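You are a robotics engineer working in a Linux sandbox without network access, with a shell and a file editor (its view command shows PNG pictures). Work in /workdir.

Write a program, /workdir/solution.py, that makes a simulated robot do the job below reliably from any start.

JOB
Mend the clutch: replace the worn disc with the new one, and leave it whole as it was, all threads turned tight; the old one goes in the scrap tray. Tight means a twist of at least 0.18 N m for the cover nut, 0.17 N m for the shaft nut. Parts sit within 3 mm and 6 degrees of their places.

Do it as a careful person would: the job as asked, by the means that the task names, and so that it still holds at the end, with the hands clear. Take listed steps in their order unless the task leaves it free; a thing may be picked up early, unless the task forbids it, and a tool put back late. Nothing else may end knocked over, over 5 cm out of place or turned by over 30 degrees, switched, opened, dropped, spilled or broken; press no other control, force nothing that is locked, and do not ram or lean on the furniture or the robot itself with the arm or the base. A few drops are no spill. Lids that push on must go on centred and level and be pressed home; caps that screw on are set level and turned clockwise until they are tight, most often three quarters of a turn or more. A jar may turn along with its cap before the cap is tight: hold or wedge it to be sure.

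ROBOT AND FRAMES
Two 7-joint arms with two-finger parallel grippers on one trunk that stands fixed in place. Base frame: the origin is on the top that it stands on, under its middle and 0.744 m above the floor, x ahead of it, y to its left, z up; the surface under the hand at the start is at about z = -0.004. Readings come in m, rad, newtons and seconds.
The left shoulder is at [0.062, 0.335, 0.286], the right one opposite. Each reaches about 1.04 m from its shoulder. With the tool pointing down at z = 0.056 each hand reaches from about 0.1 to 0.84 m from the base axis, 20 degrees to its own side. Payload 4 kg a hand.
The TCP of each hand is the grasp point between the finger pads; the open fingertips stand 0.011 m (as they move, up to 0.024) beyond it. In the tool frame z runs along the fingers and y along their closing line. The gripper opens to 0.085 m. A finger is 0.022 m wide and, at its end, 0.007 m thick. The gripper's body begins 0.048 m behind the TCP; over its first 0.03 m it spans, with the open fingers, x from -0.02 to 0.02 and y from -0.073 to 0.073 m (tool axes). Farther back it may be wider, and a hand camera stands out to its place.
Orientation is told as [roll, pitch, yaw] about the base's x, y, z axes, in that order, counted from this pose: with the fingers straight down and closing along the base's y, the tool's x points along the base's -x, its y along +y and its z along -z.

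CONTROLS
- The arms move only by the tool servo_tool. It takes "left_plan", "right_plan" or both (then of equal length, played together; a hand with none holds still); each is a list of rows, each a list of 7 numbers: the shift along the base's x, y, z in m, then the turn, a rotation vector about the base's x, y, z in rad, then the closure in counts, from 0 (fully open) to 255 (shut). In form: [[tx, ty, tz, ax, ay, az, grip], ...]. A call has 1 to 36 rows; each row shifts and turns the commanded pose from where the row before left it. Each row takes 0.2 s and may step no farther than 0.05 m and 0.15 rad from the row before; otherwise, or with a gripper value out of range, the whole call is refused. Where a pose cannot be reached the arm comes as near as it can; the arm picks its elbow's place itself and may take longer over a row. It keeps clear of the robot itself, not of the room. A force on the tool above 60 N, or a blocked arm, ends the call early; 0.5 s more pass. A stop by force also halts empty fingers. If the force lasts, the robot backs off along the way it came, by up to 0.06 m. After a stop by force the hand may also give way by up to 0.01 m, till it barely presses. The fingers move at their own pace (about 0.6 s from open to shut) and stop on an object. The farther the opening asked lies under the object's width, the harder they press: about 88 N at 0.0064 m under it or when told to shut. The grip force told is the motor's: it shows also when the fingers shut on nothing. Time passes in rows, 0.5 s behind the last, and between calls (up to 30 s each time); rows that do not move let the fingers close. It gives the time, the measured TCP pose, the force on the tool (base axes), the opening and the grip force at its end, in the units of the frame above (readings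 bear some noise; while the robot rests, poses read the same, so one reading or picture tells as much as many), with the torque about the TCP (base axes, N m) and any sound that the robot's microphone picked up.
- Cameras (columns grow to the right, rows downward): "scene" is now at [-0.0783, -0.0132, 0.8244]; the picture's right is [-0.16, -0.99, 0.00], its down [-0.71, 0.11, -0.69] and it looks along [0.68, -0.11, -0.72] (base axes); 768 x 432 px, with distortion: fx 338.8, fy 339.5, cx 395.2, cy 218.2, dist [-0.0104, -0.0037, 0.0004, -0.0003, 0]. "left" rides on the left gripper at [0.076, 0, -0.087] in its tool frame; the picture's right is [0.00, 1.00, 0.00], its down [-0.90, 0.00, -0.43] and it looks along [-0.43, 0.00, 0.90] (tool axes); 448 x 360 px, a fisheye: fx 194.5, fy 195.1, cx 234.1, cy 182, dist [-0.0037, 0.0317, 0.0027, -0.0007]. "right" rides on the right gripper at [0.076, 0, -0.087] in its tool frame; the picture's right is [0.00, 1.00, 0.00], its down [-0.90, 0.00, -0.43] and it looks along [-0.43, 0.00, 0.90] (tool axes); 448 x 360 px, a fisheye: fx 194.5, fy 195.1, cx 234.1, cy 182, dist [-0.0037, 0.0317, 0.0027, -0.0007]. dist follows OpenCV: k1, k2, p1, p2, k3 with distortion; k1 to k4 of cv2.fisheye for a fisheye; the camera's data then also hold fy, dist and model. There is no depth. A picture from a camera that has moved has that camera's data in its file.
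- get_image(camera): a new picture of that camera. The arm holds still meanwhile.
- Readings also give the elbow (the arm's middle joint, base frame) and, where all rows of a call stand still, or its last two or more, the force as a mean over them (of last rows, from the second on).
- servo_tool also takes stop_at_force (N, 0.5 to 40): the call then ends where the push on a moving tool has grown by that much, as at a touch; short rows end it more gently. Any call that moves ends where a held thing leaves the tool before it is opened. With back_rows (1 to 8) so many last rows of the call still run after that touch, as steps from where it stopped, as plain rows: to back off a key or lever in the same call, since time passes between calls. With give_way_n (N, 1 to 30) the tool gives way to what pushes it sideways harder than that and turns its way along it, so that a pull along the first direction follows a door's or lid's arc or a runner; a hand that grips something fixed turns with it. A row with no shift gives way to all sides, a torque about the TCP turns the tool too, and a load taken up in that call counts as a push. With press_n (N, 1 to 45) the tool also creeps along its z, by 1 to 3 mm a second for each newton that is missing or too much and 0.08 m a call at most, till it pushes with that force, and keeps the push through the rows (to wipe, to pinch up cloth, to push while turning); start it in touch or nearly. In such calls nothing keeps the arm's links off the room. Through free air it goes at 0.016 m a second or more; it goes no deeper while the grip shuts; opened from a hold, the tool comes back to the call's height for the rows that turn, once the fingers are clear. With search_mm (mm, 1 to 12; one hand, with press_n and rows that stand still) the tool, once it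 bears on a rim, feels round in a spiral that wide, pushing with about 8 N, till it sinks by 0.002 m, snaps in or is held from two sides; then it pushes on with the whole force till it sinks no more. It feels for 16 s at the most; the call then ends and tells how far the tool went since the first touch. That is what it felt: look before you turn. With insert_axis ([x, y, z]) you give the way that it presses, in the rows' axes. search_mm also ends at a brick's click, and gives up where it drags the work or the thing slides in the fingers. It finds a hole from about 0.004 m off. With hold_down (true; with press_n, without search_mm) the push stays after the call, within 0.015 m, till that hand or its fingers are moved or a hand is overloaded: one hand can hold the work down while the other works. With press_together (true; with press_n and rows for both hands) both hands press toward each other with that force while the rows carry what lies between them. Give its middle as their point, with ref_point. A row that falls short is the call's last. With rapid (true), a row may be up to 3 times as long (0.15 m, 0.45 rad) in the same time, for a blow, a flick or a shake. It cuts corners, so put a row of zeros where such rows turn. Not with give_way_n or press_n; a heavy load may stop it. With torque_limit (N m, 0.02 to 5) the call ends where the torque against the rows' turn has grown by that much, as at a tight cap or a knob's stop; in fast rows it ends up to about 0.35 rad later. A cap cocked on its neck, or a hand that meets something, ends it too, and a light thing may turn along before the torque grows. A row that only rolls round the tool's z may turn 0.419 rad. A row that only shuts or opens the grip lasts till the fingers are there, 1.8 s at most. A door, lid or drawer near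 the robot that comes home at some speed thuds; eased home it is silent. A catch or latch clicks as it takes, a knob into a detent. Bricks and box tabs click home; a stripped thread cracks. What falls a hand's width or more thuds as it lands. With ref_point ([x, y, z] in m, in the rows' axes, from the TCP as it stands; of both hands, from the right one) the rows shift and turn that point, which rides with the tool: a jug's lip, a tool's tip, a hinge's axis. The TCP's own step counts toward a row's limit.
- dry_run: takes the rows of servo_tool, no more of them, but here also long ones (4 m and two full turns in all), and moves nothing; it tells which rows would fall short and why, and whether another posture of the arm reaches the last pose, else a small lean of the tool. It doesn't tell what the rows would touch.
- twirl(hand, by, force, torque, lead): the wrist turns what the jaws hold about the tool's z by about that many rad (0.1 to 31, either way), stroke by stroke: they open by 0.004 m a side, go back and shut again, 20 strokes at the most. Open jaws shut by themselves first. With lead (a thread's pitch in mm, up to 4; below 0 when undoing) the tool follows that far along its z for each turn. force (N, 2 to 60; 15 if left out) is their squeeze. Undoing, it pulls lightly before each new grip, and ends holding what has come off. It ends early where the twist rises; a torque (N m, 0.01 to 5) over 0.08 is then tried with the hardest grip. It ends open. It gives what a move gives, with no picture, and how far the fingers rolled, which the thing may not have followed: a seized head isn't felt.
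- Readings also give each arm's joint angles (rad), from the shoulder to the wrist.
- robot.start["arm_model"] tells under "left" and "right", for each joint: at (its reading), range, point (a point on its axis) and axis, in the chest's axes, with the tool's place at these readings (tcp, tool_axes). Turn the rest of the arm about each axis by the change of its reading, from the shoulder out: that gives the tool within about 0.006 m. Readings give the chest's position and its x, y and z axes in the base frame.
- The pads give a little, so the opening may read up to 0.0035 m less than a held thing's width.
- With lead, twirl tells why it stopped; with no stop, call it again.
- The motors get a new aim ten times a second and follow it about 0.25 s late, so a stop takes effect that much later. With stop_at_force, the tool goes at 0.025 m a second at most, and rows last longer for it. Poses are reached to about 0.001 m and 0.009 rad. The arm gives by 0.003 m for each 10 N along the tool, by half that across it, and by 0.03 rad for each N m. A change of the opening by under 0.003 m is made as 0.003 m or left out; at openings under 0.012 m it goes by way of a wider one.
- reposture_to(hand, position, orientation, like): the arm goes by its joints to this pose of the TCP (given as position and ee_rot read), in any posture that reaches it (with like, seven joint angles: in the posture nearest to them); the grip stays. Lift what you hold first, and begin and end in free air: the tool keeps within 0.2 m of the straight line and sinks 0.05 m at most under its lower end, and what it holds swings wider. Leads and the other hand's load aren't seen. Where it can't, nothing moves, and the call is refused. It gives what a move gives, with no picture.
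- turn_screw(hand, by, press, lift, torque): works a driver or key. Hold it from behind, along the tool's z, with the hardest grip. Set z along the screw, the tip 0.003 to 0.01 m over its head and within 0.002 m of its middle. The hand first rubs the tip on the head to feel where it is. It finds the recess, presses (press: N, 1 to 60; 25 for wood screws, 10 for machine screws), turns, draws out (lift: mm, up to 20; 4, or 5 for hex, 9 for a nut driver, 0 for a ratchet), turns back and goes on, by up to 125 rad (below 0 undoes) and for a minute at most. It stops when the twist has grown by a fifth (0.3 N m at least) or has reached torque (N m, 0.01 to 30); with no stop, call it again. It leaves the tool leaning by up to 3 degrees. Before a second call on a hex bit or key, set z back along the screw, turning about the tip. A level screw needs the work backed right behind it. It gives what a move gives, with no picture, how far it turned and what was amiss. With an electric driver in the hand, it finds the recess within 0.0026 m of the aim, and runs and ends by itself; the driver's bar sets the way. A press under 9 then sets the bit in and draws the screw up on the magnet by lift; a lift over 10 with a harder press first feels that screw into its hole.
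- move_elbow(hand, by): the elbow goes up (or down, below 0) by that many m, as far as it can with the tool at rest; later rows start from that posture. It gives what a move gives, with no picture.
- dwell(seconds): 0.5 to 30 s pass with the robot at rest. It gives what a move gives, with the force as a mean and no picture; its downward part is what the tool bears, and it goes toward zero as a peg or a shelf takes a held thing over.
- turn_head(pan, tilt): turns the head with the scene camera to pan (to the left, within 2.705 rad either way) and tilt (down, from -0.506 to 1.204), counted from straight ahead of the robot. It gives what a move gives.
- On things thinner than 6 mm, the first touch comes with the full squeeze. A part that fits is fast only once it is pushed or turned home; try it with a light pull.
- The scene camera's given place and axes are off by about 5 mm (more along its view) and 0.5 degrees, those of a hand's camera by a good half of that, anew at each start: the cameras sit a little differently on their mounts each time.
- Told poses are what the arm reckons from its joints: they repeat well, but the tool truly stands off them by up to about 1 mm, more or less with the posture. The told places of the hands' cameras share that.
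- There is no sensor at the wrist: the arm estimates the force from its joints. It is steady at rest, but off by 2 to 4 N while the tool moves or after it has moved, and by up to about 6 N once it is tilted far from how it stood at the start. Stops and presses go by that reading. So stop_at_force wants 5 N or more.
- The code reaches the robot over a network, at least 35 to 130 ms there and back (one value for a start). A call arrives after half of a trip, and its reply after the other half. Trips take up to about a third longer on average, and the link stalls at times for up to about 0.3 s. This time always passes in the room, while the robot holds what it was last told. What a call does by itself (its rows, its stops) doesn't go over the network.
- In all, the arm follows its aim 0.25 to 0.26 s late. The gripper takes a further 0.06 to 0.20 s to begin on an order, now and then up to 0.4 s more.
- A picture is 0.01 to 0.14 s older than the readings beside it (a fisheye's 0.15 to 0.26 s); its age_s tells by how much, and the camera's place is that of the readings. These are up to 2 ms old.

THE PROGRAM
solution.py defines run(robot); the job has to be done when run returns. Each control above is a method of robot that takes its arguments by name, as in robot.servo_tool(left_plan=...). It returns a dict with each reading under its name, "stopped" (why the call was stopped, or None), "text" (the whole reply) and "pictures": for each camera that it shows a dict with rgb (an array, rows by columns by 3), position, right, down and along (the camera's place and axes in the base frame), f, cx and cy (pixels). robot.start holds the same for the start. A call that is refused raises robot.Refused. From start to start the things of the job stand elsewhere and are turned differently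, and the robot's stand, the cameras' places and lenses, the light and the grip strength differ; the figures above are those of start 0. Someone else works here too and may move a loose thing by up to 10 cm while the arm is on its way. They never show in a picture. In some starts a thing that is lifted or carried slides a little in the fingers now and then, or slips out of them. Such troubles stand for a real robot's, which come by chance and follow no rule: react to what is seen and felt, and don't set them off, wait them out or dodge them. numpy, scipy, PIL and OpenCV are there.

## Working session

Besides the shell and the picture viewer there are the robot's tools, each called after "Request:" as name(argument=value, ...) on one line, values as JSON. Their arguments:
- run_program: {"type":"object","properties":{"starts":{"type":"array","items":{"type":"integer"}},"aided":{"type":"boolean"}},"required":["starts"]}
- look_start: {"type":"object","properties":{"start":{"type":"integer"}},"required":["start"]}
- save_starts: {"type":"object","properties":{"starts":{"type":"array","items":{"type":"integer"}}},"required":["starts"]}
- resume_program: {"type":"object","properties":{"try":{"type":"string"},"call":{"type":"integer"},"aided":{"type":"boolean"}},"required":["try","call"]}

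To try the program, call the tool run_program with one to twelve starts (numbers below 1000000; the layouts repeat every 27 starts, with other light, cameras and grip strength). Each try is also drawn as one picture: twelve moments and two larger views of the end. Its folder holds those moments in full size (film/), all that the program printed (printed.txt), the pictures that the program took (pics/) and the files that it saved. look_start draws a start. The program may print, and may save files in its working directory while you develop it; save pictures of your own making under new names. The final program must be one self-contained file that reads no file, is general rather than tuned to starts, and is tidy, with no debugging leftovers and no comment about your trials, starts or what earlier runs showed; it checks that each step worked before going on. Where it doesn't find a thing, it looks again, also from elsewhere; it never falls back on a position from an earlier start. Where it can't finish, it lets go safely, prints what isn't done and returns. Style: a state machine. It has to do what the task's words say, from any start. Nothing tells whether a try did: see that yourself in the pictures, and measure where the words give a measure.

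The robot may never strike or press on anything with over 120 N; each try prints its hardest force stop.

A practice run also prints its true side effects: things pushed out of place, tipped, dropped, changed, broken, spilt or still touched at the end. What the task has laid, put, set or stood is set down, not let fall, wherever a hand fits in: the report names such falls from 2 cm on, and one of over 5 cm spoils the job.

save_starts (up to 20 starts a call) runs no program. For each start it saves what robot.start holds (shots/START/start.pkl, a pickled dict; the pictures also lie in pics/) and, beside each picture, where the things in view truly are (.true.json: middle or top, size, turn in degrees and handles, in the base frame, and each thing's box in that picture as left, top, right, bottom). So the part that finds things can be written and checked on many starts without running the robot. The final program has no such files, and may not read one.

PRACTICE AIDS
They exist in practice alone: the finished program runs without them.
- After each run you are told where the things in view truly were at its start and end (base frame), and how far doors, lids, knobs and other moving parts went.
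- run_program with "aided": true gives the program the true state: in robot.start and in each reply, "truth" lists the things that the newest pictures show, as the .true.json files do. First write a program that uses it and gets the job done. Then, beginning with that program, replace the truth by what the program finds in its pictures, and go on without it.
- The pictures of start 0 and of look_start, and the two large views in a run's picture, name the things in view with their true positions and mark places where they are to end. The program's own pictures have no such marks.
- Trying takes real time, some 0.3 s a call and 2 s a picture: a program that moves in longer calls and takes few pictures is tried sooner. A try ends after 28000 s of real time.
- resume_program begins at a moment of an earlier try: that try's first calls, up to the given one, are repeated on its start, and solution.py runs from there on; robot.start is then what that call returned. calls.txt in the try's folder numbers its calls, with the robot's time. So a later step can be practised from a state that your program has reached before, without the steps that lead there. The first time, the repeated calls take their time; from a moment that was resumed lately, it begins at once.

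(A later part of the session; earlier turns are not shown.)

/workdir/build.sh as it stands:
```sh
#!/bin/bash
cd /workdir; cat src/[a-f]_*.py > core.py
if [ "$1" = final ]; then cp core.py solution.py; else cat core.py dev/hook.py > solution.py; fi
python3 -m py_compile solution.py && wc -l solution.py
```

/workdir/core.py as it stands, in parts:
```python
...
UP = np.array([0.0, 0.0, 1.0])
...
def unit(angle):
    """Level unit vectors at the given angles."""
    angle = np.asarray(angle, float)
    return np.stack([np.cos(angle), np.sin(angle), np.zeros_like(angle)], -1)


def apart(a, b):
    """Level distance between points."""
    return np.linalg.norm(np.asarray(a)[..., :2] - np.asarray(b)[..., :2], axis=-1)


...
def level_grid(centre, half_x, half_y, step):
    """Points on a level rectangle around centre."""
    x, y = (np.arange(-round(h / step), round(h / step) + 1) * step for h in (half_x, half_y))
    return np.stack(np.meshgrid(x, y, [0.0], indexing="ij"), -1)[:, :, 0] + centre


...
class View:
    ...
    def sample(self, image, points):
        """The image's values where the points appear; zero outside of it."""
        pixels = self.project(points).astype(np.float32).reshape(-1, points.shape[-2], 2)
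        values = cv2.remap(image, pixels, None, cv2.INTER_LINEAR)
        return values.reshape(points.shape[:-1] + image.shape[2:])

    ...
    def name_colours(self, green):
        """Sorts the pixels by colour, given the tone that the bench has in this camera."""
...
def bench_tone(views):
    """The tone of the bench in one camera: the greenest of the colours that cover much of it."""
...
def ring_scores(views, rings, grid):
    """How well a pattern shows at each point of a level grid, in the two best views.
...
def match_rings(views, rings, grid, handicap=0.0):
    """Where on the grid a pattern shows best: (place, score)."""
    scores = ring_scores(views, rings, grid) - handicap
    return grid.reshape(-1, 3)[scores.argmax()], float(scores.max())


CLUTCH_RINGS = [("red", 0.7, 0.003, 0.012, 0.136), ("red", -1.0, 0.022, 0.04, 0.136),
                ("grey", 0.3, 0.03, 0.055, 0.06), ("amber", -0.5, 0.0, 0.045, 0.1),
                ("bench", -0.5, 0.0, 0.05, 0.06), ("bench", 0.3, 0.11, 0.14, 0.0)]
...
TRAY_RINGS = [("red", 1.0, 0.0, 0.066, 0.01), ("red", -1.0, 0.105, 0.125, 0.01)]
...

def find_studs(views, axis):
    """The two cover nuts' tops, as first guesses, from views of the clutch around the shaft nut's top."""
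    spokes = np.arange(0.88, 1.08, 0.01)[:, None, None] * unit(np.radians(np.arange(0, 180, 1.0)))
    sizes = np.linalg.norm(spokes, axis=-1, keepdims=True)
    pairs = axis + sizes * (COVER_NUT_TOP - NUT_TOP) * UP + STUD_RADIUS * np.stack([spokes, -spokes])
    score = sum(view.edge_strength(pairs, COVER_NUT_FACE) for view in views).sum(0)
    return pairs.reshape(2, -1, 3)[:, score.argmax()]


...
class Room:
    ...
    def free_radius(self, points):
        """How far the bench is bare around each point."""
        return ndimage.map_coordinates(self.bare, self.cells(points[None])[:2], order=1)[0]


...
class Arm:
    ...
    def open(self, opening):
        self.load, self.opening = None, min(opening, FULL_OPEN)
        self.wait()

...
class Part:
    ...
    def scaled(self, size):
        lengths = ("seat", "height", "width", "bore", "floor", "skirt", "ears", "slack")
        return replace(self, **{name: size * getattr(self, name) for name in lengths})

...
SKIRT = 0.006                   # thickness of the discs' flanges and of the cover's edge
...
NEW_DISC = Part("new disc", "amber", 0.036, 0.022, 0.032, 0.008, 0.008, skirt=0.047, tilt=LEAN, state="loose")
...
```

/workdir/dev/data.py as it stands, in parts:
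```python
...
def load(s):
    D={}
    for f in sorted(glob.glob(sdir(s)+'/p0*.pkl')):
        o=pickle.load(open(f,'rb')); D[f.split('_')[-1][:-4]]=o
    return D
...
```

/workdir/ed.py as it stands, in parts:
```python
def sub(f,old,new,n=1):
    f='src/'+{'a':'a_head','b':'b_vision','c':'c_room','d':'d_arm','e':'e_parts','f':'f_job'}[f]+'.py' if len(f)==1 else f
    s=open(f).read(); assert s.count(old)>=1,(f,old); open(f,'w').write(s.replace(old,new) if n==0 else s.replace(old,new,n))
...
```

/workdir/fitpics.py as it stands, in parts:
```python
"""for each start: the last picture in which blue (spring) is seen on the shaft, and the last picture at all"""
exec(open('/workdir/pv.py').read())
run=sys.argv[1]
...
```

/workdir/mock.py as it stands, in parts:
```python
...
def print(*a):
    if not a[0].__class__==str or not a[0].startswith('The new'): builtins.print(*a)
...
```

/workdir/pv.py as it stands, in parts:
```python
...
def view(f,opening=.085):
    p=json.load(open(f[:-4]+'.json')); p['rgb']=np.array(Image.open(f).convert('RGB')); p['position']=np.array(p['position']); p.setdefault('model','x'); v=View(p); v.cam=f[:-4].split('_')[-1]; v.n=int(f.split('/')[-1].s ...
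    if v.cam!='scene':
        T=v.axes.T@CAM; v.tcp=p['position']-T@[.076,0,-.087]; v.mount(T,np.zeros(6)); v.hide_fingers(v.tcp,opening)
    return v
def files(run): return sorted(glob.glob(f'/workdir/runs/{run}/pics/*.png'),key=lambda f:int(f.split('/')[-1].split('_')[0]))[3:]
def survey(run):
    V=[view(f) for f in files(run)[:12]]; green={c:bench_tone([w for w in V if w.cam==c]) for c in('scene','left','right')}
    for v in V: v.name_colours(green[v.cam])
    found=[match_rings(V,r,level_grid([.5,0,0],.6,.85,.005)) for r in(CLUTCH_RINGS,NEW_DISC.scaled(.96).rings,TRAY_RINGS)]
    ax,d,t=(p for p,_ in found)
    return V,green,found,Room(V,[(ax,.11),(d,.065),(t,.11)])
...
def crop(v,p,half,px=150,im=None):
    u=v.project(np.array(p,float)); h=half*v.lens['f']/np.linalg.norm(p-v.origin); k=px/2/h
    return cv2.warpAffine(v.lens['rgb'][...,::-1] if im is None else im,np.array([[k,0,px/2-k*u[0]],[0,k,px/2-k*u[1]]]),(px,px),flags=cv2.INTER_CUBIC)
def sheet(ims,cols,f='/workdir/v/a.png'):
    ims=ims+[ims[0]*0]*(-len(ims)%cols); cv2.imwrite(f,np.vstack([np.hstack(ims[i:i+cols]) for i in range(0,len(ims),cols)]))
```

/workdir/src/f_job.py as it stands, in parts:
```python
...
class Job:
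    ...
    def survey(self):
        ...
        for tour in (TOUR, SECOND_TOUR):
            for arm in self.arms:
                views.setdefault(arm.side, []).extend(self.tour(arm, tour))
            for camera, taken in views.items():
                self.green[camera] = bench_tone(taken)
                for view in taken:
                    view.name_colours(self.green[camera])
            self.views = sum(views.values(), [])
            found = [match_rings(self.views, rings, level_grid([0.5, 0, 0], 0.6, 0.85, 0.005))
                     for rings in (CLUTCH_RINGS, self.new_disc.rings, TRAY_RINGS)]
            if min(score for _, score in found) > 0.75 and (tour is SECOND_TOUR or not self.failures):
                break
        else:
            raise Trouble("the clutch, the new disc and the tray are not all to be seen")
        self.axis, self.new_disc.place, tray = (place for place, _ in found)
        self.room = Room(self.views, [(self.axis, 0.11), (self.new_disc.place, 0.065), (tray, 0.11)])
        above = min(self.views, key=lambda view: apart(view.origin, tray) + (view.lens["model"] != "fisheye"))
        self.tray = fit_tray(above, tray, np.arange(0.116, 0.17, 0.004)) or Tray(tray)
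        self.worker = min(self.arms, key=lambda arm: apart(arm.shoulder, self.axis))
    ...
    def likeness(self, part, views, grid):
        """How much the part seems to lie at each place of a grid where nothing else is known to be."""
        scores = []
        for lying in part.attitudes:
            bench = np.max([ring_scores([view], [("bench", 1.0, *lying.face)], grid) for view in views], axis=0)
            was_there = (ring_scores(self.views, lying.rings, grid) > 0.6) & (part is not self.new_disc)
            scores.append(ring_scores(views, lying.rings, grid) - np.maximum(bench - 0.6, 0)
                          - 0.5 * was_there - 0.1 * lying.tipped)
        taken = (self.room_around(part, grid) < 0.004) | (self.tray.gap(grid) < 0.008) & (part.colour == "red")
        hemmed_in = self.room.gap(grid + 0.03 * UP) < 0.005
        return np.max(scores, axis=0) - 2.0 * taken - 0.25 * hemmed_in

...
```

```bash
cd /workdir && cat > /tmp/q.py <<'EOF'
exec(open('/workdir/pv.py').read())
V,green,found,R=survey('046_start304')
print(found)
d=NEW_DISC.scaled(.96); print(d.rings)
ims=[]
for p in ([.059,-.202,0],found[1][0]):
    p,s=match_rings(V,d.rings,level_grid(p,.02,.02,.005)); print(p,s,[round(float(ring_scores(V,[r],p[None,None]+level_grid([0,0,0],.1,.1,.005))[20,20]),2) for r in d.rings])
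    print(np.round([ring_scores([v],d.rings,level_grid(p,.1,.1,.005))[20,20] for v in V],2))
    for v in V:
        im=crop(v,p+[0,0,.01],.09,100); cv2.putText(im,f'{v.cam[0]}{v.n}',(3,12),0,.4,(0,255,255),1); ims.append(im)
sheet(ims,12)
EOF
python3 /tmp/q.py
```

```text
[(array([0.29, 0.18, 0.  ]), 1.1792349815368652), (array([0.345, 0.66 , 0.   ]), 1.0622522830963135), (array([ 0.19, -0.02,  0.  ]), 1.0)]
[('amber', 0.5, 0.02256, 0.040608, 0.006), ('red', -1.0, 0.02256, 0.040608, 0.006), ('red', 0.7, 0.05212, 0.06112, 0.006), ('bench', -1.0, 0.02256, 0.040608, 0.006), ('bench', 0.7, 0.05212, 0.06112, 0.006), ('yellow', -0.6, 0.0, 0.00384, 0.021119999999999996)]
[ 0.069 -0.187  0.   ] 0.0673573836684227 [0.32, 0.0, 0.0, 0.0, 0.48, 0.0]
[ 0.14  0.36 -0.    0.    0.    0.04  0.91  0.    0.    0.    0.    0.13]
[0.345 0.68  0.   ] 0.1017913818359375 [0.45, 0.0, 0.0, 0.0, 0.45, 0.0]
[ 0.12  0.11  0.31  0.07  0.06  0.11  0.04  0.    0.   -0.14  0.84  0.1 ]
```

View /workdir/v/a.png

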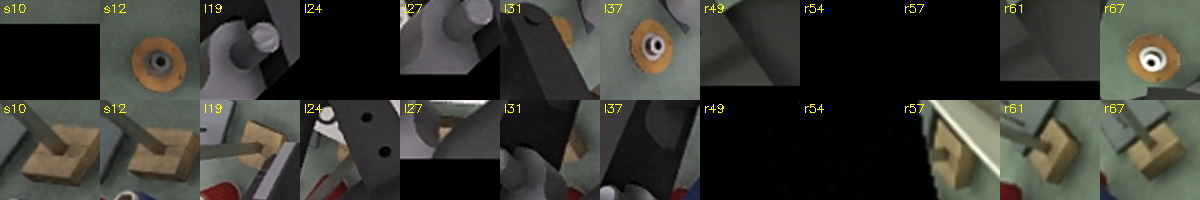

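```bash
cd /workdir && nproc && free -g | head -2 && ls -d runs/0{20,31,35,36,41,43,44,45,46}_* | wc -l && ls runs/043_start189/pics/*.png | sed 's/.*\///' | sort -n | head -17 | tr '\n' ' ' ; echo; ls runs/031_start81/pics/*.png | sed 's/.*\///' | sort -n | head -17 | tr '\n' ' '; echo;  ls runs/020_start31/pics/*.png | sed 's/.*\///' | sort -n | head -17 | tr '\n' ' '; cat all.sh; cat ed.py; cat ev.sh
```

```text
2
               total        used        free      shared  buff/cache   available
Mem:               3           0           3           0           0           3
95
000_left.png 000_right.png 000_scene.png 010_scene.png 012_scene.png 019_left.png 024_left.png 027_left.png 031_left.png 035_left.png 047_right.png 052_right.png 056_right.png 059_right.png 064_right.png 074_right.png 079_right.png 
000_left.png 000_right.png 000_scene.png 010_scene.png 012_scene.png 018_left.png 023_left.png 026_left.png 030_left.png 034_left.png 044_right.png 049_right.png 052_right.png 056_right.png 060_right.png 070_right.png 075_right.png 
000_left.png 000_right.png 000_scene.png 010_scene.png 012_scene.png 018_left.png 023_left.png 026_left.png 030_left.png 034_left.png 044_right.png 049_right.png 052_right.png 056_right.png 060_right.png 070_right.png 075_right.png ./build.sh >/dev/null; (python3 mock.py $(seq 0 13) > /tmp/a.txt 2>&1 & python3 mock.py $(seq 14 26) > /tmp/b.txt 2>&1; wait) ; cat /tmp/a.txt /tmp/b.txt | uniq -c | cut -c6-260
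def sub(f,old,new,n=1):
    f='src/'+{'a':'a_head','b':'b_vision','c':'c_room','d':'d_arm','e':'e_parts','f':'f_job'}[f]+'.py' if len(f)==1 else f
    s=open(f).read(); assert s.count(old)>=1,(f,old); open(f,'w').write(s.replace(old,new) if n==0 else s.replace(old,new,n))
def between(f,a,b,new):
    f='src/'+{'a':'a_head','b':'b_vision','c':'c_room','d':'d_arm','e':'e_parts','f':'f_job'}[f]+'.py' if len(f)==1 else f
    s=open(f).read(); i=s.index(a); j=s.index(b,i) if b else len(s); open(f,'w').write(s[:i]+new+s[j:])
./build.sh >/dev/null; (python3 ev1.py 0 > /tmp/e0.txt 2>&1 & python3 ev1.py 1 > /tmp/e1.txt 2>&1; wait); cat /tmp/e0.txt /tmp/e1.txt | cut -c1-110
```

```bash
cd /workdir && cat > disc.py <<'EOF'
"""features of the best few candidates for the new disc in every survey"""
exec(open('/workdir/pv.py').read())
import pickle
runs=[d[5:] for d in sorted(glob.glob('runs/0*_start*')) if d[5:8] in '020 031 035 036 041 043 044 045 046'.split()]
k=int(sys.argv[1]); out={}
d=NEW_DISC.scaled(.96)
def roundness(view,place,disc):
    centres=level_grid(place,.02,.02,.002).reshape(-1,1,3)+SKIRT*UP
    o=unit(np.linspace(0,2*np.pi,36,endpoint=False))*disc.radius
    best=0
    for s in (.95,1,1.05):
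        at=lambda c,r:view.sample(view.masks[c],centres+s*r*o)
        best=max(best,(at('amber',.92)*(1-at('amber',1.12))*at('amber',.6)*(1-at('amber',.3))).mean(1).max())
    return best
def r1(view,place,disc):
    centres=level_grid(place,.02,.02,.002).reshape(-1,1,3)+SKIRT*UP
    o=unit(np.linspace(0,2*np.pi,36,endpoint=False))*disc.radius
    at=lambda c,r:view.sample(view.masks[c],centres+r*o)
    return (at('amber',.9)*(1-at('amber',1.15))*(1-at('amber',.3))).mean(1).max()
for run in runs[k::2]:
    V=[view(f) for f in files(run)[:12]]; green={c:bench_tone([w for w in V if w.cam==c]) for c in('scene','left','right')}
    for v in V: v.name_colours(green[v.cam])
    g=level_grid([.5,0,0],.6,.85,.005); S=ring_scores(V,d.rings,g); c=[]
    H=ring_scores(V,d.rings+[('amber',-1.0,0,.016,.012)],g)
    for i in range(3):
        p=g.reshape(-1,3)[S.argmax()]; s=S.max(); m=apart(g,p)<.07; S=S-9*m
        c.append((p[:2].round(2),s,H[apart(g,p)<.02].max(),np.sort([roundness(v,p,d) for v in V])[-2:].mean(),np.sort([r1(v,p,d) for v in V])[-2:].mean()))
    out[run]=c
pickle.dump(out,open(f'/tmp/disc{k}.pkl','wb'))
EOF
(python3 disc.py 0 & python3 disc.py 1; wait); cat > /tmp/q.py <<'EOF'
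import pickle,numpy as np
o={**pickle.load(open('/tmp/disc0.pkl','rb')),**pickle.load(open('/tmp/disc1.pkl','rb'))}
c=o['046_start304']; c[0],c[1]=c[1],c[0]
for j,n in enumerate(['ring','ring+hub','round','r1'],1):
    t=np.array([c[0][j] for c in o.values()]); f=np.array([max(x[j] for x in c[1:]) for c in o.values()])
    print(n,'true min/p5/med',np.round([t.min(),np.percentile(t,5),np.median(t)],2),'false max/p95/med',np.round([f.max(),np.percentile(f,95),np.median(f)],2),'margin',np.sort(t-f)[:8].round(2))
for r in sorted(o,key=lambda r:o[r][0][1]-o[r][1][1])[:8]: print(r,[(list(x[0]),*np.round(x[1:],2).tolist()) for x in o[r][:2]])
EOF
python3 /tmp/q.py | sed 's/np.float64//g'
```

```text
ring true min/p5/med [0.96 1.13 1.19] false max/p95/med [1.11 1.08 0.99] margin [-0.11  0.07  0.07  0.07  0.07  0.08  0.09  0.09]
ring+hub true min/p5/med [0.69 1.09 1.18] false max/p95/med [0.77 0.73 0.39] margin [0.35 0.38 0.4  0.4  0.43 0.43 0.45 0.47]
round true min/p5/med [0.81 0.93 1.  ] false max/p95/med [0.51 0.42 0.26] margin [0.47 0.53 0.53 0.55 0.56 0.56 0.57 0.58]
r1 true min/p5/med [0.8  0.96 1.  ] false max/p95/med [0.56 0.47 0.29] margin [0.44 0.5  0.5  0.51 0.51 0.53 0.53 0.54]
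046_start304 [([(0.05), (-0.2)], 0.96, 0.69, 0.99, 0.98), ([(0.34), (0.66)], 1.06, 0.34, 0.22, 0.29)]
043_start223 [([(0.06), (-0.2)], 1.14, 1.14, 0.95, 0.98), ([(0.36), (0.66)], 1.08, 0.23, 0.16, 0.21)]
031_start96 [([(0.94), (0.16)], 1.09, 1.09, 0.89, 1.0), ([(0.62), (-0.76)], 1.03, 0.2, 0.08, 0.09)]
035_start139 [([(0.77), (0.16)], 1.19, 1.18, 0.99, 1.0), ([(0.69), (-0.76)], 1.11, 0.15, 0.04, 0.1)]
041_start169 [([(0.06), (-0.21)], 1.12, 1.1, 0.96, 0.88), ([(0.36), (0.66)], 1.04, 0.37, 0.22, 0.27)]
036_start139 [([(0.77), (0.16)], 1.19, 1.18, 0.98, 1.0), ([(0.69), (-0.76)], 1.11, 0.18, 0.09, 0.12)]
031_start88 [([(0.06), (-0.2)], 1.15, 1.15, 0.98, 0.98), ([(0.36), (0.66)], 1.07, 0.3, 0.17, 0.22)]
044_start250 [([(0.05), (-0.2)], 1.11, 1.09, 0.95, 0.99), ([(0.37), (0.67)], 1.02, 0.18, 0.16, 0.21)]
```

```bash
cd /workdir && python3 - <<'EOF'
exec(open('ed.py').read())
sub('b','''def find_studs(views, axis):''','''def roundness(view, place, disc):
    """The share of directions in which a thing near place shows the disc's hub, flange and rim."""
    centres = level_grid(place + SKIRT * UP, 0.02, 0.02, 0.002).reshape(-1, 1, 3)
    rim = disc.radius * unit(np.linspace(0, 2 * np.pi, 36, endpoint=False))
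    hub, flange, beyond = (view.sample(view.masks[disc.colour], centres + share * rim) for share in (0.3, 0.9, 1.15))
    return ((1 - hub) * flange * (1 - beyond)).mean(1).max()


def find_disc(views, disc, grid):
    """The roundest of the things that have the disc's size and colour: (place, score)."""
    scores, candidates = ring_scores(views, disc.rings, grid), []
    for _ in range(5):
        place = grid.reshape(-1, 3)[scores.argmax()]
        candidates.append((place, scores.max() * np.sort([roundness(view, place, disc) for view in views])[-2:].mean()))
        scores[apart(grid, place) < 1.5 * disc.radius] = 0.0
    return max(candidates, key=lambda candidate: candidate[1])


def find_studs(views, axis):''')
sub('f','''            found = [match_rings(self.views, rings, level_grid([0.5, 0, 0], 0.6, 0.85, 0.005))
                     for rings in (CLUTCH_RINGS, self.new_disc.rings, TRAY_RINGS)]
''','''            grid = level_grid([0.5, 0, 0], 0.6, 0.85, 0.005)
            found = [match_rings(self.views, CLUTCH_RINGS, grid), find_disc(self.views, self.new_disc, grid),
                     match_rings(self.views, TRAY_RINGS, grid)]
''')
sub('f','''        scores = []
        for lying in part.attitudes:''','''        scores = []
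        known = (part is not self.new_disc) | (self.room.free_radius(grid) < 0.02)     # where it was not at the survey
        for lying in part.attitudes:''')
sub('f','''> 0.6) & (part is not self.new_disc)''','''> 0.6) & known''')
EOF
./build.sh; cat > surv.py <<'EOF'
"""margins of all three survey finds in every recorded survey"""
exec(open('/workdir/pv.py').read())
import pickle
runs=[d[5:] for d in sorted(glob.glob('runs/0*_start*')) if d[5:8] in '020 031 035 036 041 043 044 045 046'.split()]
k=int(sys.argv[1]); out={}
d=NEW_DISC.scaled(.96)
for run in runs[k::2]:
    V=[view(f) for f in files(run)[:12]]; green={c:bench_tone([w for w in V if w.cam==c]) for c in('scene','left','right')}
    for v in V: v.name_colours(green[v.cam])
    g=level_grid([.5,0,0],.6,.85,.005); c=[find_disc(V,d,g)]
    for R in (CLUTCH_RINGS,TRAY_RINGS):
        S=ring_scores(V,R,g); p=g.reshape(-1,3)[S.argmax()]; s=S.max(); S=S-9*(apart(g,p)<.12)
        c.append((p,s,g.reshape(-1,3)[S.argmax()],S.max()))
    out[run]=c
pickle.dump(out,open(f'/tmp/surv{k}.pkl','wb'))
EOF
(python3 surv.py 0 & python3 surv.py 1; wait); cat > /tmp/q.py <<'EOF'
import pickle,numpy as np
L=lambda n:{**pickle.load(open(f'/tmp/{n}0.pkl','rb')),**pickle.load(open(f'/tmp/{n}1.pkl','rb'))}
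o,old=L('surv'),L('disc')
print('disc scores',np.sort([c[0][1] for c in o.values()])[:6].round(2),'changed:',[(r,c[0][0]) for r,c in o.items() if np.linalg.norm(c[0][0][:2]-old[r][0][0])>.02])
for j,n in ((1,'clutch'),(2,'tray')):
    t=np.array([c[j][1] for c in o.values()]); f=np.array([c[j][3] for c in o.values()])
    print(n,'true',np.sort(t)[:5].round(2),'false',np.sort(f)[-5:].round(2),'margin',np.sort(t-f)[:8].round(2))
    for r in sorted(o,key=lambda r:o[r][j][1]-o[r][j][3])[:4]: print('  ',r,*[np.round(x,2) for x in o[r][j]])
EOF
python3 /tmp/q.py
```

```text
1791 solution.py
disc scores [0.93 0.96 0.98 1.02 1.06 1.07] changed: [('046_start304', array([ 0.055, -0.2  ,  0.   ]))]
clutch true [1.08 1.08 1.1  1.1  1.11] false [0.82 0.82 0.84 0.85 0.88] margin [0.3  0.32 0.33 0.34 0.35 0.35 0.36 0.37]
   041_start177 [ 0.66 -0.29  0.  ] 1.18 [ 0.79 -0.08  0.  ] 0.88
   045_start289 [ 0.68 -0.3   0.  ] 1.18 [ 0.74 -0.02  0.  ] 0.85
   044_start187 [0.26 0.26 0.  ] 1.15 [0.46 0.18 0.  ] 0.82
   041_start187 [0.26 0.26 0.  ] 1.15 [0.46 0.18 0.  ] 0.82
tray true [0.96 0.96 0.96 0.96 0.98] false [0.53 0.6  0.62 0.63 0.76] margin [0.24 0.37 0.38 0.4  0.47 0.49 0.5  0.55]
   031_start91 [0.78 0.23 0.  ] 1.0 [1.04 0.78 0.  ] 0.76
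   043_start189 [0.77 0.14 0.  ] 1.0 [ 1.06 -0.15  0.  ] 0.63
   043_start206 [ 0.74 -0.04  0.  ] 1.0 [1.06 0.78 0.  ] 0.62
   031_start83 [0.78 0.08 0.  ] 1.0 [ 1.06 -0.16  0.  ] 0.6
```

```bash
cd /workdir && timeout 280 bash all.sh | cut -c1-150 | tail -32; awk 'length>120' core.py
```

```text
 1 0 right cpu 8 min 28 {} ['worn disR0.5@0.71,-0.15', 'worn disL0.4@0.77,0.14']
 1 1 right cpu 10 min 15 {'pick_up new disc': 14} ['worn disR0.5@0.82,-0.07']
 1 2 right cpu 17 min 10 {'pick_up new disc': 10} ['worn disR0.5@0.78,0.06', 'new discL0.8@0.85,0.21', 'new discL0.4@0.76,-0.10']
 1 3 right cpu 10 min 21 {} ['worn disR0.5@0.78,-0.08', 'new discL0.4@0.78,0.09']
 1 4 right cpu 6 min 20 {} ['worn disR0.5@0.85,-0.05']
 1 5 right cpu 16 min 32 {} ['worn disR0.5@0.85,-0.48', 'worn disR0.7@0.89,-0.09', 'new discL0.6@0.76,0.01']
 1 6 right cpu 10 min 31 {} ['worn disR0.5@0.77,-0.00', 'worn disL0.5@0.84,0.28']
 1 7 left cpu 4 min 39 {} ['worn disL0.5@0.20,-0.01']
 1 8 right cpu 12 min 32 {} ['worn disR0.5@0.79,-0.02', 'worn disL0.4@0.85,0.15']
 1 10 right cpu 13 min 28 {} ['worn disR0.5@0.79,-0.04', 'worn disL0.5@0.77,0.23', 'new discR0.7@0.81,-0.18']
 1 11 right cpu 12 min 26 {} ['worn disR0.5@0.80,0.01', 'new discL0.5@0.79,-0.12']
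 1 12 right cpu 17 min 17 {} ['worn disR0.5@0.80,-0.02', 'new discL0.3@0.78,0.12', 'new discR0.6@0.81,-0.14']
 1 13 right cpu 11 min 28 {} ['worn disR0.5@0.78,-0.10', 'new discL0.5@0.79,0.04']
 1 14 right cpu 9 min 42 {} ['worn disR0.5@0.79,-0.04', 'worn disL0.5@0.86,0.23']
 1 15 right cpu 9 min 11 {'pick_up new disc': 10} ['worn disR0.5@0.87,-0.06', 'new discL0.6@0.78,0.07']
 1 16 right cpu 15 min 35 {} ['worn disR0.5@0.87,-0.38', 'worn disR0.5@0.75,-0.08', 'worn disL0.4@0.85,0.13']
 1 17 right cpu 12 min 35 {} ['worn disR0.5@0.74,-0.06']
 1 18 right cpu 9 min 33 {} ['worn disR0.5@0.75,-0.12', 'new discL0.5@0.83,0.00']
 1 19 right cpu 11 min 35 {} ['worn disR0.5@0.82,-0.05', 'new discL0.4@0.75,0.12']
 1 20 right cpu 3 min 31 {} ['worn disR0.5@0.82,0.02']
 1 21 left cpu 9 min 50 {} ['worn disL0.5@0.16,-0.07']
 1 22 right cpu 4 min 42 {} ['worn disR0.5@0.78,0.08']
 1 23 right cpu 12 min 18 {} ['worn disR0.5@0.80,0.00', 'new discL0.3@0.76,0.14']
 1 24 right cpu 4 min 36 {} ['worn disR0.5@0.74,0.16']
 1 25 right cpu 6 min 44 {} ['worn disR0.5@0.17,0.07']
 1 26 right cpu 9 min 21 {} ['worn disR0.5@0.81,-0.00', 'worn disL0.5@0.83,0.15']
```

```bash
cd /workdir && timeout 560 bash ev.sh | tail -50
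```

```text
75 663 spring * ([0.3, 0.74], 90) 8: 1.09 / 0.57 [0.39 0.69]
79 328 cover nut * ([0.04, 0.23], 90) 3: 0.96 / 0.73 [ 0.25 -0.08]
12 536 cover nut  ([0.7, -0.56], 0) 3: 1.04 / 1.05 [ 0.66 -0.57]
12 536 cover nut * ([0.66, -0.57], 90) 3: 1.05 / 0.77 [ 0.83 -0.15]
30 246 spacer  ([0.84, -0.32], 0) 3: 1.10 / 1.03 [ 0.85 -0.63]
30 246 cover nut * ([0.86, -0.63], 90) 3: 0.97 / 0.79 [0.71 0.11]
30 889 spacer * None 2: -9.00 / 1.14 [ 0.91 -0.32]
cover 6 true [1.05 1.07] false [0.45 0.52]
cover nut 6 true [1.   1.06] false [0.91 1.1 ]
new disc 3 true [1.06 1.17] false [0.32 0.67]
pulley 13 true [-9.    1.05] false [0.48 0.59]
shaft nut 12 true [-1.47  1.09] false [0.54 0.69]
spacer 10 true [0.84 1.1 ] false [0.91 1.09]
spring 5 true [-1.95  0.78] false [0.49 0.54]
worn disc 2 true [1.12 1.14] false [0.5  0.52]
71 416 new disc * ([0.75, -0.1], 11) 3: 0.90 / 0.22 [ 0.83 -0.52]
71 471 cover nut  ([0.72, -0.16], 0) 7: 1.07 / 1.07 [ 0.88 -0.17]
71 471 spring * ([0.88, -0.17], 90) 7: 1.07 / 0.47 [ 0.74 -0.41]
76 140 shaft nut * ([0.72, -0.38], 9) 3: 0.94 / 0.53 [0.84 0.  ]
76 309 shaft nut  ([0.72, -0.38], 9) 3: 0.87 / 0.51 [0.84 0.  ]
76 309 cover nut  ([0.58, -0.64], 0) 3: 0.67 / 1.02 [ 0.71 -0.41]
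76 436 shaft nut  ([0.72, -0.38], 9) 3: 0.87 / 0.57 [ 0.9  -0.48]
76 436 cover nut  ([0.71, -0.41], 180) 3: 1.03 / 1.11 [ 0.9  -0.48]
76 494 shaft nut  ([0.72, -0.38], 9) 2: 0.72 / 0.55 [ 0.76 -0.84]
76 494 spacer  ([0.84, -0.32], 0) 2: 1.05 / 1.01 [ 0.71 -0.41]
76 524 shaft nut  ([0.72, -0.38], 9) 2: 0.41 / 0.54 [0.85 0.  ]
76 574 shaft nut  ([0.72, -0.38], 9) 2: 0.89 / 0.51 [ 0.76 -0.84]
76 574 spacer  ([0.84, -0.32], 0) 2: 1.05 / 1.05 [ 0.71 -0.41]
76 596 shaft nut  ([0.72, -0.38], 9) 3: 0.88 / 0.31 [0.83 0.17]
76 625 shaft nut  ([0.72, -0.38], 9) 3: 0.86 / 0.36 [ 0.73 -0.  ]
76 683 shaft nut  ([0.72, -0.38], 9) 3: 0.88 / 0.56 [ 0.73 -0.  ]
76 1144 shaft nut  ([0.72, -0.38], 9) 3: 0.81 / 0.38 [0.83 0.17]
14 354 cover nut  ([0.72, -0.06], 0) 3: 1.00 / 0.95 [ 0.75 -0.06]
14 354 spring * ([0.75, -0.06], 90) 3: 0.96 / 0.50 [ 0.77 -0.7 ]
14 380 spring * ([0.75, -0.06], 90) 4: 1.02 / 0.34 [ 0.73 -0.34]
16 705 spacer * ([0.77, -0.4], 90) 7: 1.08 / 0.54 [0.85 0.25]
16 741 spacer * ([0.77, -0.4], 90) 8: 1.10 / 0.73 [ 0.64 -0.61]
16 781 spacer * ([0.77, -0.4], 90) 6: 1.04 / 0.86 [ 0.65 -0.61]
25 335 spacer  ([0.86, -0.28], 0) 4: 0.87 / 0.85 [ 0.71 -0.57]
29 283 spacer * None 2: -9.00 / 1.09 [0.26 0.64]
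29 447 cover nut * None 5: -9.00 / 0.77 [0.17 0.65]
29 647 cover nut * None 6: -9.00 / 0.86 [ 0.2  -0.19]
cover 4 true [0.9  0.97] false [0.45 0.51]
cover nut 15 true [0.37 1.  ] false [0.61 1.11]
new disc 4 true [1.15 1.16] false [0.27 0.44]
pulley 12 true [-8.05  1.05] false [0.43 0.53]
shaft nut 9 true [0.73 0.84] false [0.53 0.68]
spacer 8 true [0.9  1.07] false [0.86 1.05]
spring 2 true [0.66 0.82] false [0.46 0.53]
worn disc 1 true [0.9 0.9] false [0.48 0.48]
```

```bash
cd /workdir && ./build.sh
```

```text
1791 solution.py
```

Request:
run_program(starts=[304,299,289])

```text
start 304: the program ran to its end; ended at 1047 s after 680 calls; force stops 0; side effects: none; picture: runs/047_start304/film.png
truly, at the start (base frame, m): new disc middle [0.059, -0.202, 0.009], turned 127.0 degrees; clutch cover middle [0.303, 0.179, 0.071], turned -96.0 degrees; belt pulley middle [0.303, 0.179, 0.117], turned -96.0 degrees; cover nut middle [0.311, 0.259, 0.065], turned -84.0 degrees; cover nut middle [0.294, 0.1, 0.064], turned -96.0 degrees; shaft nut middle [0.303, 0.179, 0.135], turned -96.0 degrees; scrap tray top [0.201, -0.021, 0.002], turned -80.0 degrees; leaflet middle [0.406, -0.203, 0.137], turned 84.0 degrees; eyelet bar middle [0.637, -0.096, 0.008], turned 84.0 degrees; leaflet middle [0.522, 0.227, 0.137], turned -96.0 degrees; scrap tray middle [0.201, -0.021, 0.009], turned -80.0 degrees; felt washer middle [0.639, -0.295, 0.017], turned 84.0 degrees; felt washer middle [0.634, -0.352, 0.017], turned 84.0 degrees; tension disc middle [0.696, -0.301, 0.016], turned 84.0 degrees
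truly, at the end (base frame, m): new disc middle [0.303, 0.179, 0.045], turned -51.0 degrees; clutch spring middle [0.193, 0.063, 0.011], turned -147.0 degrees; clutch cover middle [0.3, 0.4, 0.023], turned -75.0 degrees; belt pulley middle [0.401, 0.54, 0.007], turned -52.0 degrees; cover nut middle [0.18, -0.14, 0.009], turned -106.0 degrees; cover nut middle [0.181, -0.2, 0.009], turned -79.0 degrees; shaft nut middle [0.16, 0.099, 0.006], turned 52.0 degrees; worn disc middle [0.201, -0.02, 0.013], turned 153.0 degrees; scrap tray top [0.201, -0.021, 0.002], turned -80.0 degrees; scrap tray middle [0.201, -0.021, 0.009], turned -80.0 degrees; leaflet middle [0.522, 0.227, 0.137], turned -96.0 degrees; leaflet middle [0.406, -0.203, 0.137], turned 84.0 degrees; leaflet middle [0.484, -0.693, 0.137], turned -96.0 degrees
scrap worn disc: the left arm could not go on
fit spring: the left arm could not go on
park spring: the left arm could not go on
park spring: the left arm could not go on
park spring: the left arm could not go on
park spring: the left arm could not go on
park spring: the left arm could not go on
park spring: the left arm could not go on
park spring: the left arm could not go on
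park spring: the left arm could not go on
park spring: the left arm could not go on
park spring: the left arm could not go on
park spring: the left arm could not go on
park spring: the left arm could not go on
Not done: the spring is not fitted; the cover is not fitted; the cover nut is not fitted; the cover nut is not fitted; the spacer is not fitted; the pulley is not fitted; the shaft nut is not fitted
give_up spring: the left arm could not go on

start 299: the program ran to its end; ended at 1559 s after 887 calls; force stops 0; side effects: none; picture: runs/047_start299/film.png
truly, at the start (base frame, m): new disc middle [0.969, 0.155, 0.004], turned -82.0 degrees; clutch cover middle [0.658, -0.284, 0.062], turned 85.0 degrees; belt pulley middle [0.658, -0.284, 0.105], turned 85.0 degrees; cover nut middle [0.651, -0.359, 0.056], turned 143.0 degrees; cover nut middle [0.664, -0.209, 0.056], turned -32.0 degrees; shaft nut middle [0.658, -0.284, 0.122], turned -128.0 degrees; leaflet middle [0.547, 0.096, 0.123], turned -95.0 degrees; felt washer middle [0.318, 0.177, 0.013], turned -95.0 degrees; tension disc middle [0.255, 0.182, 0.013], turned -95.0 degrees; felt washer middle [0.323, 0.24, 0.013], turned -95.0 degrees; leaflet middle [0.457, -0.336, 0.123], turned 82.0 degrees; eyelet bar middle [0.319, -0.015, 0.003], turned -95.0 degrees; tension disc middle [0.26, 0.245, 0.013], turned -95.0 degrees; tension nut middle [0.283, -0.208, 0.009], turned -95.0 degrees; tension disc middle [0.192, 0.188, 0.013], turned -95.0 degrees; tension nut middle [0.278, -0.268, 0.009], turned -95.0 degrees
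truly, at the end (base frame, m): new disc middle [0.658, -0.285, 0.038], turned -162.0 degrees; clutch cover middle [0.658, -0.284, 0.062], turned 86.0 degrees; belt pulley middle [0.658, -0.284, 0.105], turned 85.0 degrees; cover nut middle [0.651, -0.359, 0.055], turned -123.0 degrees; cover nut middle [0.664, -0.209, 0.055], turned -82.0 degrees; shaft nut middle [0.658, -0.284, 0.122], turned 15.0 degrees; worn disc middle [0.781, 0.069, 0.008], turned 124.0 degrees; scrap tray top [0.781, 0.068, -0.003], turned 36.0 degrees; leaflet middle [0.355, -0.771, 0.123], turned -95.0 degrees; leaflet middle [0.464, 1.026, 0.123], turned -95.0 degrees; trims board middle [0.129, -0.822, 0.013], turned -95.0 degrees
pick_up new disc: the left arm could not go on
recover new disc: the left arm could not go on
recover new disc: the left arm could not go on
recover new disc: the left arm could not go on
pick_up cover: it is not where it was
The new disc is in, the nuts are tight and the worn disc lies in the scrap tray.

start 289: the program ran to its end; ended at 1701 s after 926 calls; force stops 0; side effects: none; picture: runs/047_start289/film.png
truly, at the start (base frame, m): new disc middle [0.84, 0.214, 0.004], turned 159.0 degrees; clutch cover middle [0.689, -0.31, 0.063], turned 93.0 degrees; belt pulley middle [0.689, -0.31, 0.107], turned 93.0 degrees; cover nut middle [0.693, -0.386, 0.056], turned 93.0 degrees; cover nut middle [0.685, -0.234, 0.056], turned 93.0 degrees; shaft nut middle [0.689, -0.31, 0.124], turned -56.0 degrees; scrap tray top [0.824, -0.05, -0.003], turned 165.0 degrees; leaflet middle [0.474, -0.387, 0.125], turned 92.0 degrees; tension nut middle [0.312, -0.345, 0.009], turned -87.0 degrees; tension nut middle [0.308, -0.283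, 0.009], turned -87.0 degrees; leaflet middle [0.528, 0.052, 0.125], turned -87.0 degrees; tension nut middle [0.315, -0.407, 0.009], turned -87.0 degrees; beehive spring middle [0.25, -0.348, 0.011], turned -87.0 degrees; beehive spring middle [0.247, -0.286, 0.011], turned -87.0 degrees; beehive spring middle [0.253, -0.41, 0.011], turned -87.0 degrees; spring board middle [0.25, -0.348, -0.002], turned -87.0 degrees
truly, at the end (base frame, m): new disc middle [0.688, -0.31, 0.038], turned 100.0 degrees; clutch cover middle [0.689, -0.31, 0.063], turned 93.0 degrees; belt pulley middle [0.689, -0.311, 0.107], turned 111.0 degrees; cover nut middle [0.693, -0.386, 0.056], turned 8.0 degrees; cover nut middle [0.685, -0.234, 0.056], turned -27.0 degrees; shaft nut middle [0.689, -0.31, 0.124], turned 162.0 degrees; worn disc middle [0.829, -0.054, 0.008], turned 96.0 degrees; scrap tray top [0.824, -0.05, -0.003], turned 165.0 degrees; leaflet middle [0.32, 0.962, 0.125], turned -87.0 degrees; leaflet middle [0.454, -0.833, 0.125], turned -87.0 degrees; waistband patch middle [0.282, -0.697, 0.011], turned -87.0 degrees; trims board middle [0.238, -0.915, 0.013], turned -87.0 degrees; pocket sample middle [0.184, -0.702, 0.011], turned -87.0 degrees
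park pulley: it slipped out of the fingers
pick_up new disc: it is not where it was
fit spacer: it slipped out of the fingers
The new disc is in, the nuts are tight and the worn disc lies in the scrap tray.
```

```bash
cd /workdir; L=runs/047_start304/log.txt; grep -n "^== " $L | sed -n '20,48p' | tr '\n' ';' | cut -c1-1500; echo; n=$(grep -n "^== pick_up spring" $L | head -1 | cut -d: -f1); sed -n "$n,+48p" $L | cut -c1-330; cat jq.py
```

```text
501:== park cover t=725 call 453;510:== take_off spring t=738 call 461;525:== deliver spring t=756 call 474;526:== park spring t=756 call 474;537:== take_off worn disc t=774 call 484;551:== deliver worn disc t=798 call 496;553:== scrap worn disc t=798 call 496;562:== recover worn disc t=814 call 504;565:== retake worn disc t=815 call 506;567:== park worn disc t=815 call 506;583:== pick_up worn disc t=843 call 521;600:== deliver worn disc t=854 call 533;602:== scrap worn disc t=854 call 533;620:== pick_up new disc t=875 call 548;639:== deliver new disc t=892 call 562;641:== fit new disc t=892 call 562;657:== pick_up spring t=916 call 576;677:== deliver spring t=937 call 591;679:== fit spring t=937 call 591;688:== recover spring t=956 call 599;691:== retake spring t=957 call 601;693:== park spring t=957 call 601;698:== recover spring t=962 call 605;701:== retake spring t=964 call 607;703:== park spring t=964 call 607;708:== recover spring t=968 call 611;711:== retake spring t=970 call 613;713:== park spring t=970 call 613;718:== recover spring t=974 call 617;

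== pick_up spring t=916 call 576
  .. route (0.001, 'left', 0.47, None)
#577 l > [297.1 173.4 187.8] F1,-1,0 Tz-0.04 w84.7 g0
#578 l move_elbow> [297.2 173.4 187.8] F2,-1,-0 Tz0.04 w84.7 g0
#579 l z150.0 > [296.9 173.3 337.4] F1,-2,-1 Tz0.09 w84.7 g0
#580 l [-0.8 -226.9 0.1] r-1.42 > [296.5 -52.3 337.2] F-3,-2,1 Tz0.25 w84.7 g0
#581 l [-174.0 -81.2 0.2] r-1.29 > [122.4 -133.8 337.9] F-1,-2,0 Tz0.05 w84.7 g0
#582 l z-256.8 > [121.9 -133.6 80.4] F0,-1,0 Tz0.09 w84.7 g0
#583 l > [121.9 -133.9 80.9] F-0,-2,1 Tz0.09 w84.7 g0
#584 pic 33 left
  .. match_rings [119.0 -141.4 -2.4] 1.09
  .. inspect [119.3 -140.5 -2.4] edge 0.49
#585 l > [121.9 -134.0 80.9] F-0,-2,1 Tz0.08 w42.4 g0
#586 l [0.3 0.8 -26.7] > [122.4 -133.2 54.0] F-1,-1,-1 Tz0.10 w42.4 g0
#587 l z-28.0 stop_a=7.0> [121.8 -133.3 26.1] F0,-2,-1 Tz0.15 w42.4 g0
#588 l > [121.9 -133.3 26.2] F0,-2,-1 Tz0.14 w25.6 g54
#589 l > [121.9 -133.3 26.2] F0,-1,-1 Tz0.13 w25.6 g54
#590 pic 34 left
  .. seen_in_hand [-5.3 1.1 29.3] offset [-6.1 -0.4 29.0]
#591 l z20.0 > [122.7 -132.8 45.9] F-2,-3,1 Tz-0.04 w25.6 g53
== deliver spring t=937 call 591
  .. route (0.0, 'left', 0.47, None)
== fit spring t=937 call 591
#592 l move_elbow> [122.3 -133.0 45.9] F-2,-1,-0 Tz0.14 w25.6 g54
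#593 l move_elbow> [122.3 -132.9 45.8] F-1,-2,-1 Tz0.07 w25.6 g53
#594 l z136.1 > [122.0 -133.3 182.2] F-0,-2,-1 Tz-0.09 w25.6 g54
#595 l [91.5 161.0 -0.1] r1.42 > [213.2 28.0 182.2] F-2,-1,2 Tz0.12 w25.6 g54
#596 l move_elbow> [213.4 27.5 181.4] F-1,-4,2 Tz0.35 w25.6 g53
#597 l move_elbow> [213.3 27.6 181.4] F-1,-3,0 Tz0.27 w25.6 g54
#598 l [83.2 146.2 -0.1] r1.29 > [250.6 92.5 181.3] F0,-0,2 Tz0.00 w25.6 g54
!! fit spring: the left arm could not go on
== recover spring t=956 call 599
#600 l z0.7 r-0.01 > [250.7 93.1 182.7] F-0,-0,0 Tz0.04 w25.6 g54
#601 l z-0.3 > [250.5 92.9 182.6] F-0,-1,0 Tz0.06 w25.6 g53
== retake spring t=957 call 601
  .. parking_spot ('spring', '[120.0 -140.0]')
== park spring t=957 call 601
#602 l move_elbow> [250.6 92.6 182.5] F0,-4,1 Tz0.34 w25.6 g53
#603 l move_elbow> [250.7 92.7 182.6] F0,-4,1 Tz0.37 w25.6 g54
#604 l z237.7 > [250.5 92.6 283.9] F0,-3,1 Tz0.10 w25.6 g53
!! park spring: the left arm could not go on
== recover spring t=962 call 605
#606 l > [250.2 92.4 283.7] F0,-3,1 Tz0.11 w25.6 g53
#607 l > [250.3 91.6 283.9] F-1,-0,-0 Tz-0.06 w25.6 g53
== retake spring t=964 call 607
  .. parking_spot ('spring', '[120.0 -140.0]')
== park spring t=964 call 607
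#608 l move_elbow> [250.3 91.6 283.9] F-1,-0,-0 Tz-0.06 w25.6 g53
#609 l move_elbow> [250.3 91.6 283.9] F-1,-0,-0 Tz-0.08 w25.6 g53
"""joint angles around a call: jq.py RUN_start FROM TO"""
import pickle,sys,numpy as np
np.set_printoptions(suppress=True,linewidth=200,precision=2)
st,rec=pickle.load(open(f'runs/{sys.argv[1]}/rec.pkl','rb'))
for i in range(int(sys.argv[2]),min(int(sys.argv[3]),len(rec))+1):
    n,k,o=rec[i-1]
    h='left' if 'left_plan' in k else 'right' if 'right_plan' in k else k.get('hand')
    if h: print(i,n[:5],len(k.get(h+'_plan',[])),np.array(o[h+'_position']),'q',np.array(o[h+'_joint angles']),'e',np.array(o[h+'_elbow']),(o['stopped'] or '')[:60])
```

```bash
cd /workdir && L=runs/047_start299/log.txt; n=$(grep -n "^== pick_up new disc" $L | head -1 | cut -d: -f1); sed -n "$n,+42p" $L | cut -c1-300
```

```text
== pick_up new disc t=633 call 369
  .. route (0.075, 'left', 0.75, '[860.0 200.0 -7.1]')
#370 r [-74.8 -36.8 309.9] > [700.1 26.3 420.5] F3,2,-3 Tz-0.05 w85.3 g0
#371 r [-421.7 -845.5 -0.2] r-1.92 > [277.8 -818.2 419.6] F1,1,-4 Tz-0.21 w85.3 g0
#372 l > [278.9 819.5 419.8] F0,2,-2 Tz0.25 w85.3 g0
#373 l [608.1 -648.1 -0.0] r-1.35 > [887.7 171.3 420.0] F2,1,-1 Tz0.02 w85.3 g0
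#374 l [66.7 -13.5 -339.7] > [953.9 157.5 79.4] F1,1,-2 Tz0.08 w85.3 g0
#375 l > [953.9 157.2 79.9] F2,1,-2 Tz0.00 w85.3 g0
#376 pic 28 left
  .. match_rings [973.0 151.0 -7.1] 0.98
  .. inspect [969.0 154.0 -7.1] edge 0.42
#377 l > [953.9 157.2 79.9] F2,1,-2 Tz0.01 w46.5 g0
#378 l [4.0 -1.1 -29.4] > [958.3 156.7 49.7] F1,2,-2 Tz-0.09 w46.5 g0
#379 l z-25.1 stop_a=7.0> [958.1 156.7 24.6] F-0,0,0 Tz0.22 w46.5 g0
#380 l > [958.0 156.5 25.0] F2,-1,-2 Tz0.07 w30.0 g67
#381 l > [958.2 156.7 25.0] F2,-0,-2 Tz0.20 w30.0 g67
#382 pic 29 left
  .. seen_in_hand [-13.5 1.4 31.3] offset [-13.6 0.2 31.2]
#383 l z20.3 > [953.8 157.7 26.2] F2,-0,-6 Tz0.14 w30.0 g67
!! pick_up new disc: the left arm could not go on
== recover new disc t=666 call 384
#385 l z30.0 > [946.7 159.5 26.8] F1,0,-5 Tz0.01 w30.0 g67 stopped in row 2: the arm was blocked {'stops so far': 1}
!! recover new disc: the left arm could not go on
== recover new disc t=668 call 385
#386 l z30.0 > [939.9 160.0 29.4] F0,1,-5 Tz-0.02 w30.0 g66 stopped in row 2: the arm was blocked {'stops so far': 2}
!! recover new disc: the left arm could not go on
== recover new disc t=670 call 386
#387 l z30.0 > [931.5 162.3 31.1] F2,1,-5 Tz0.13 w30.0 g66 stopped in row 2: the arm was blocked {'stops so far': 3}
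!! recover new disc: the left arm could not go on
== recover new disc t=671 call 387
#388 l z30.0 > [927.9 163.1 47.5] F1,1,-7 Tz0.09 w30.0 g66 {'stops so far': 3}
#390 l z0.2 > [931.5 162.8 60.6] F2,0,-6 Tz0.02 w30.0 g67 {'stops so far': 3}
== retake new disc t=675 call 390
  .. parking_spot ('new disc', '[840.0 220.0]')
== park new disc t=675 call 390
#391 l z19.4 > [933.2 162.3 84.5] F1,-0,-4 Tz0.12 w30.0 g67 {'stops so far': 3}
#392 l [-100.8 64.8 -2.1] r-0.48 > [831.3 226.9 78.6] F3,0,-5 Tz-0.10 w30.0 g66 {'stops so far': 3}
#393 l move_elbow> [831.3 226.5 78.5] F2,0,-6 Tz-0.13 w30.0 g67 {'stops so far': 3}
#394 l z-26.2 > [830.9 227.0 52.7] F1,-0,-5 Tz-0.01 w30.0 g66 {'stops so far': 3}
#395 l z-40.0 stop_a=6> [831.6 227.5 25.0] F2,-1,-2 Tz0.19 w30.0 g67 stopped in row 9: TOUCH {'stops so far': 3}
#396 l > [831.5 226.6 24.9] F1,-1,-1 Tz0.13 w44.0 g0 {'stops so far': 3}
#397 l z30.0 > [830.5 226.7 54.3] F2,1,-2 Tz-0.18 w44.0 g0 {'stops so far': 3}
#398 l z0.3 > [830.7 226.7 54.3] F2,1,-2 Tz-0.19 w44.0 g0 {'stops so far': 3}
```

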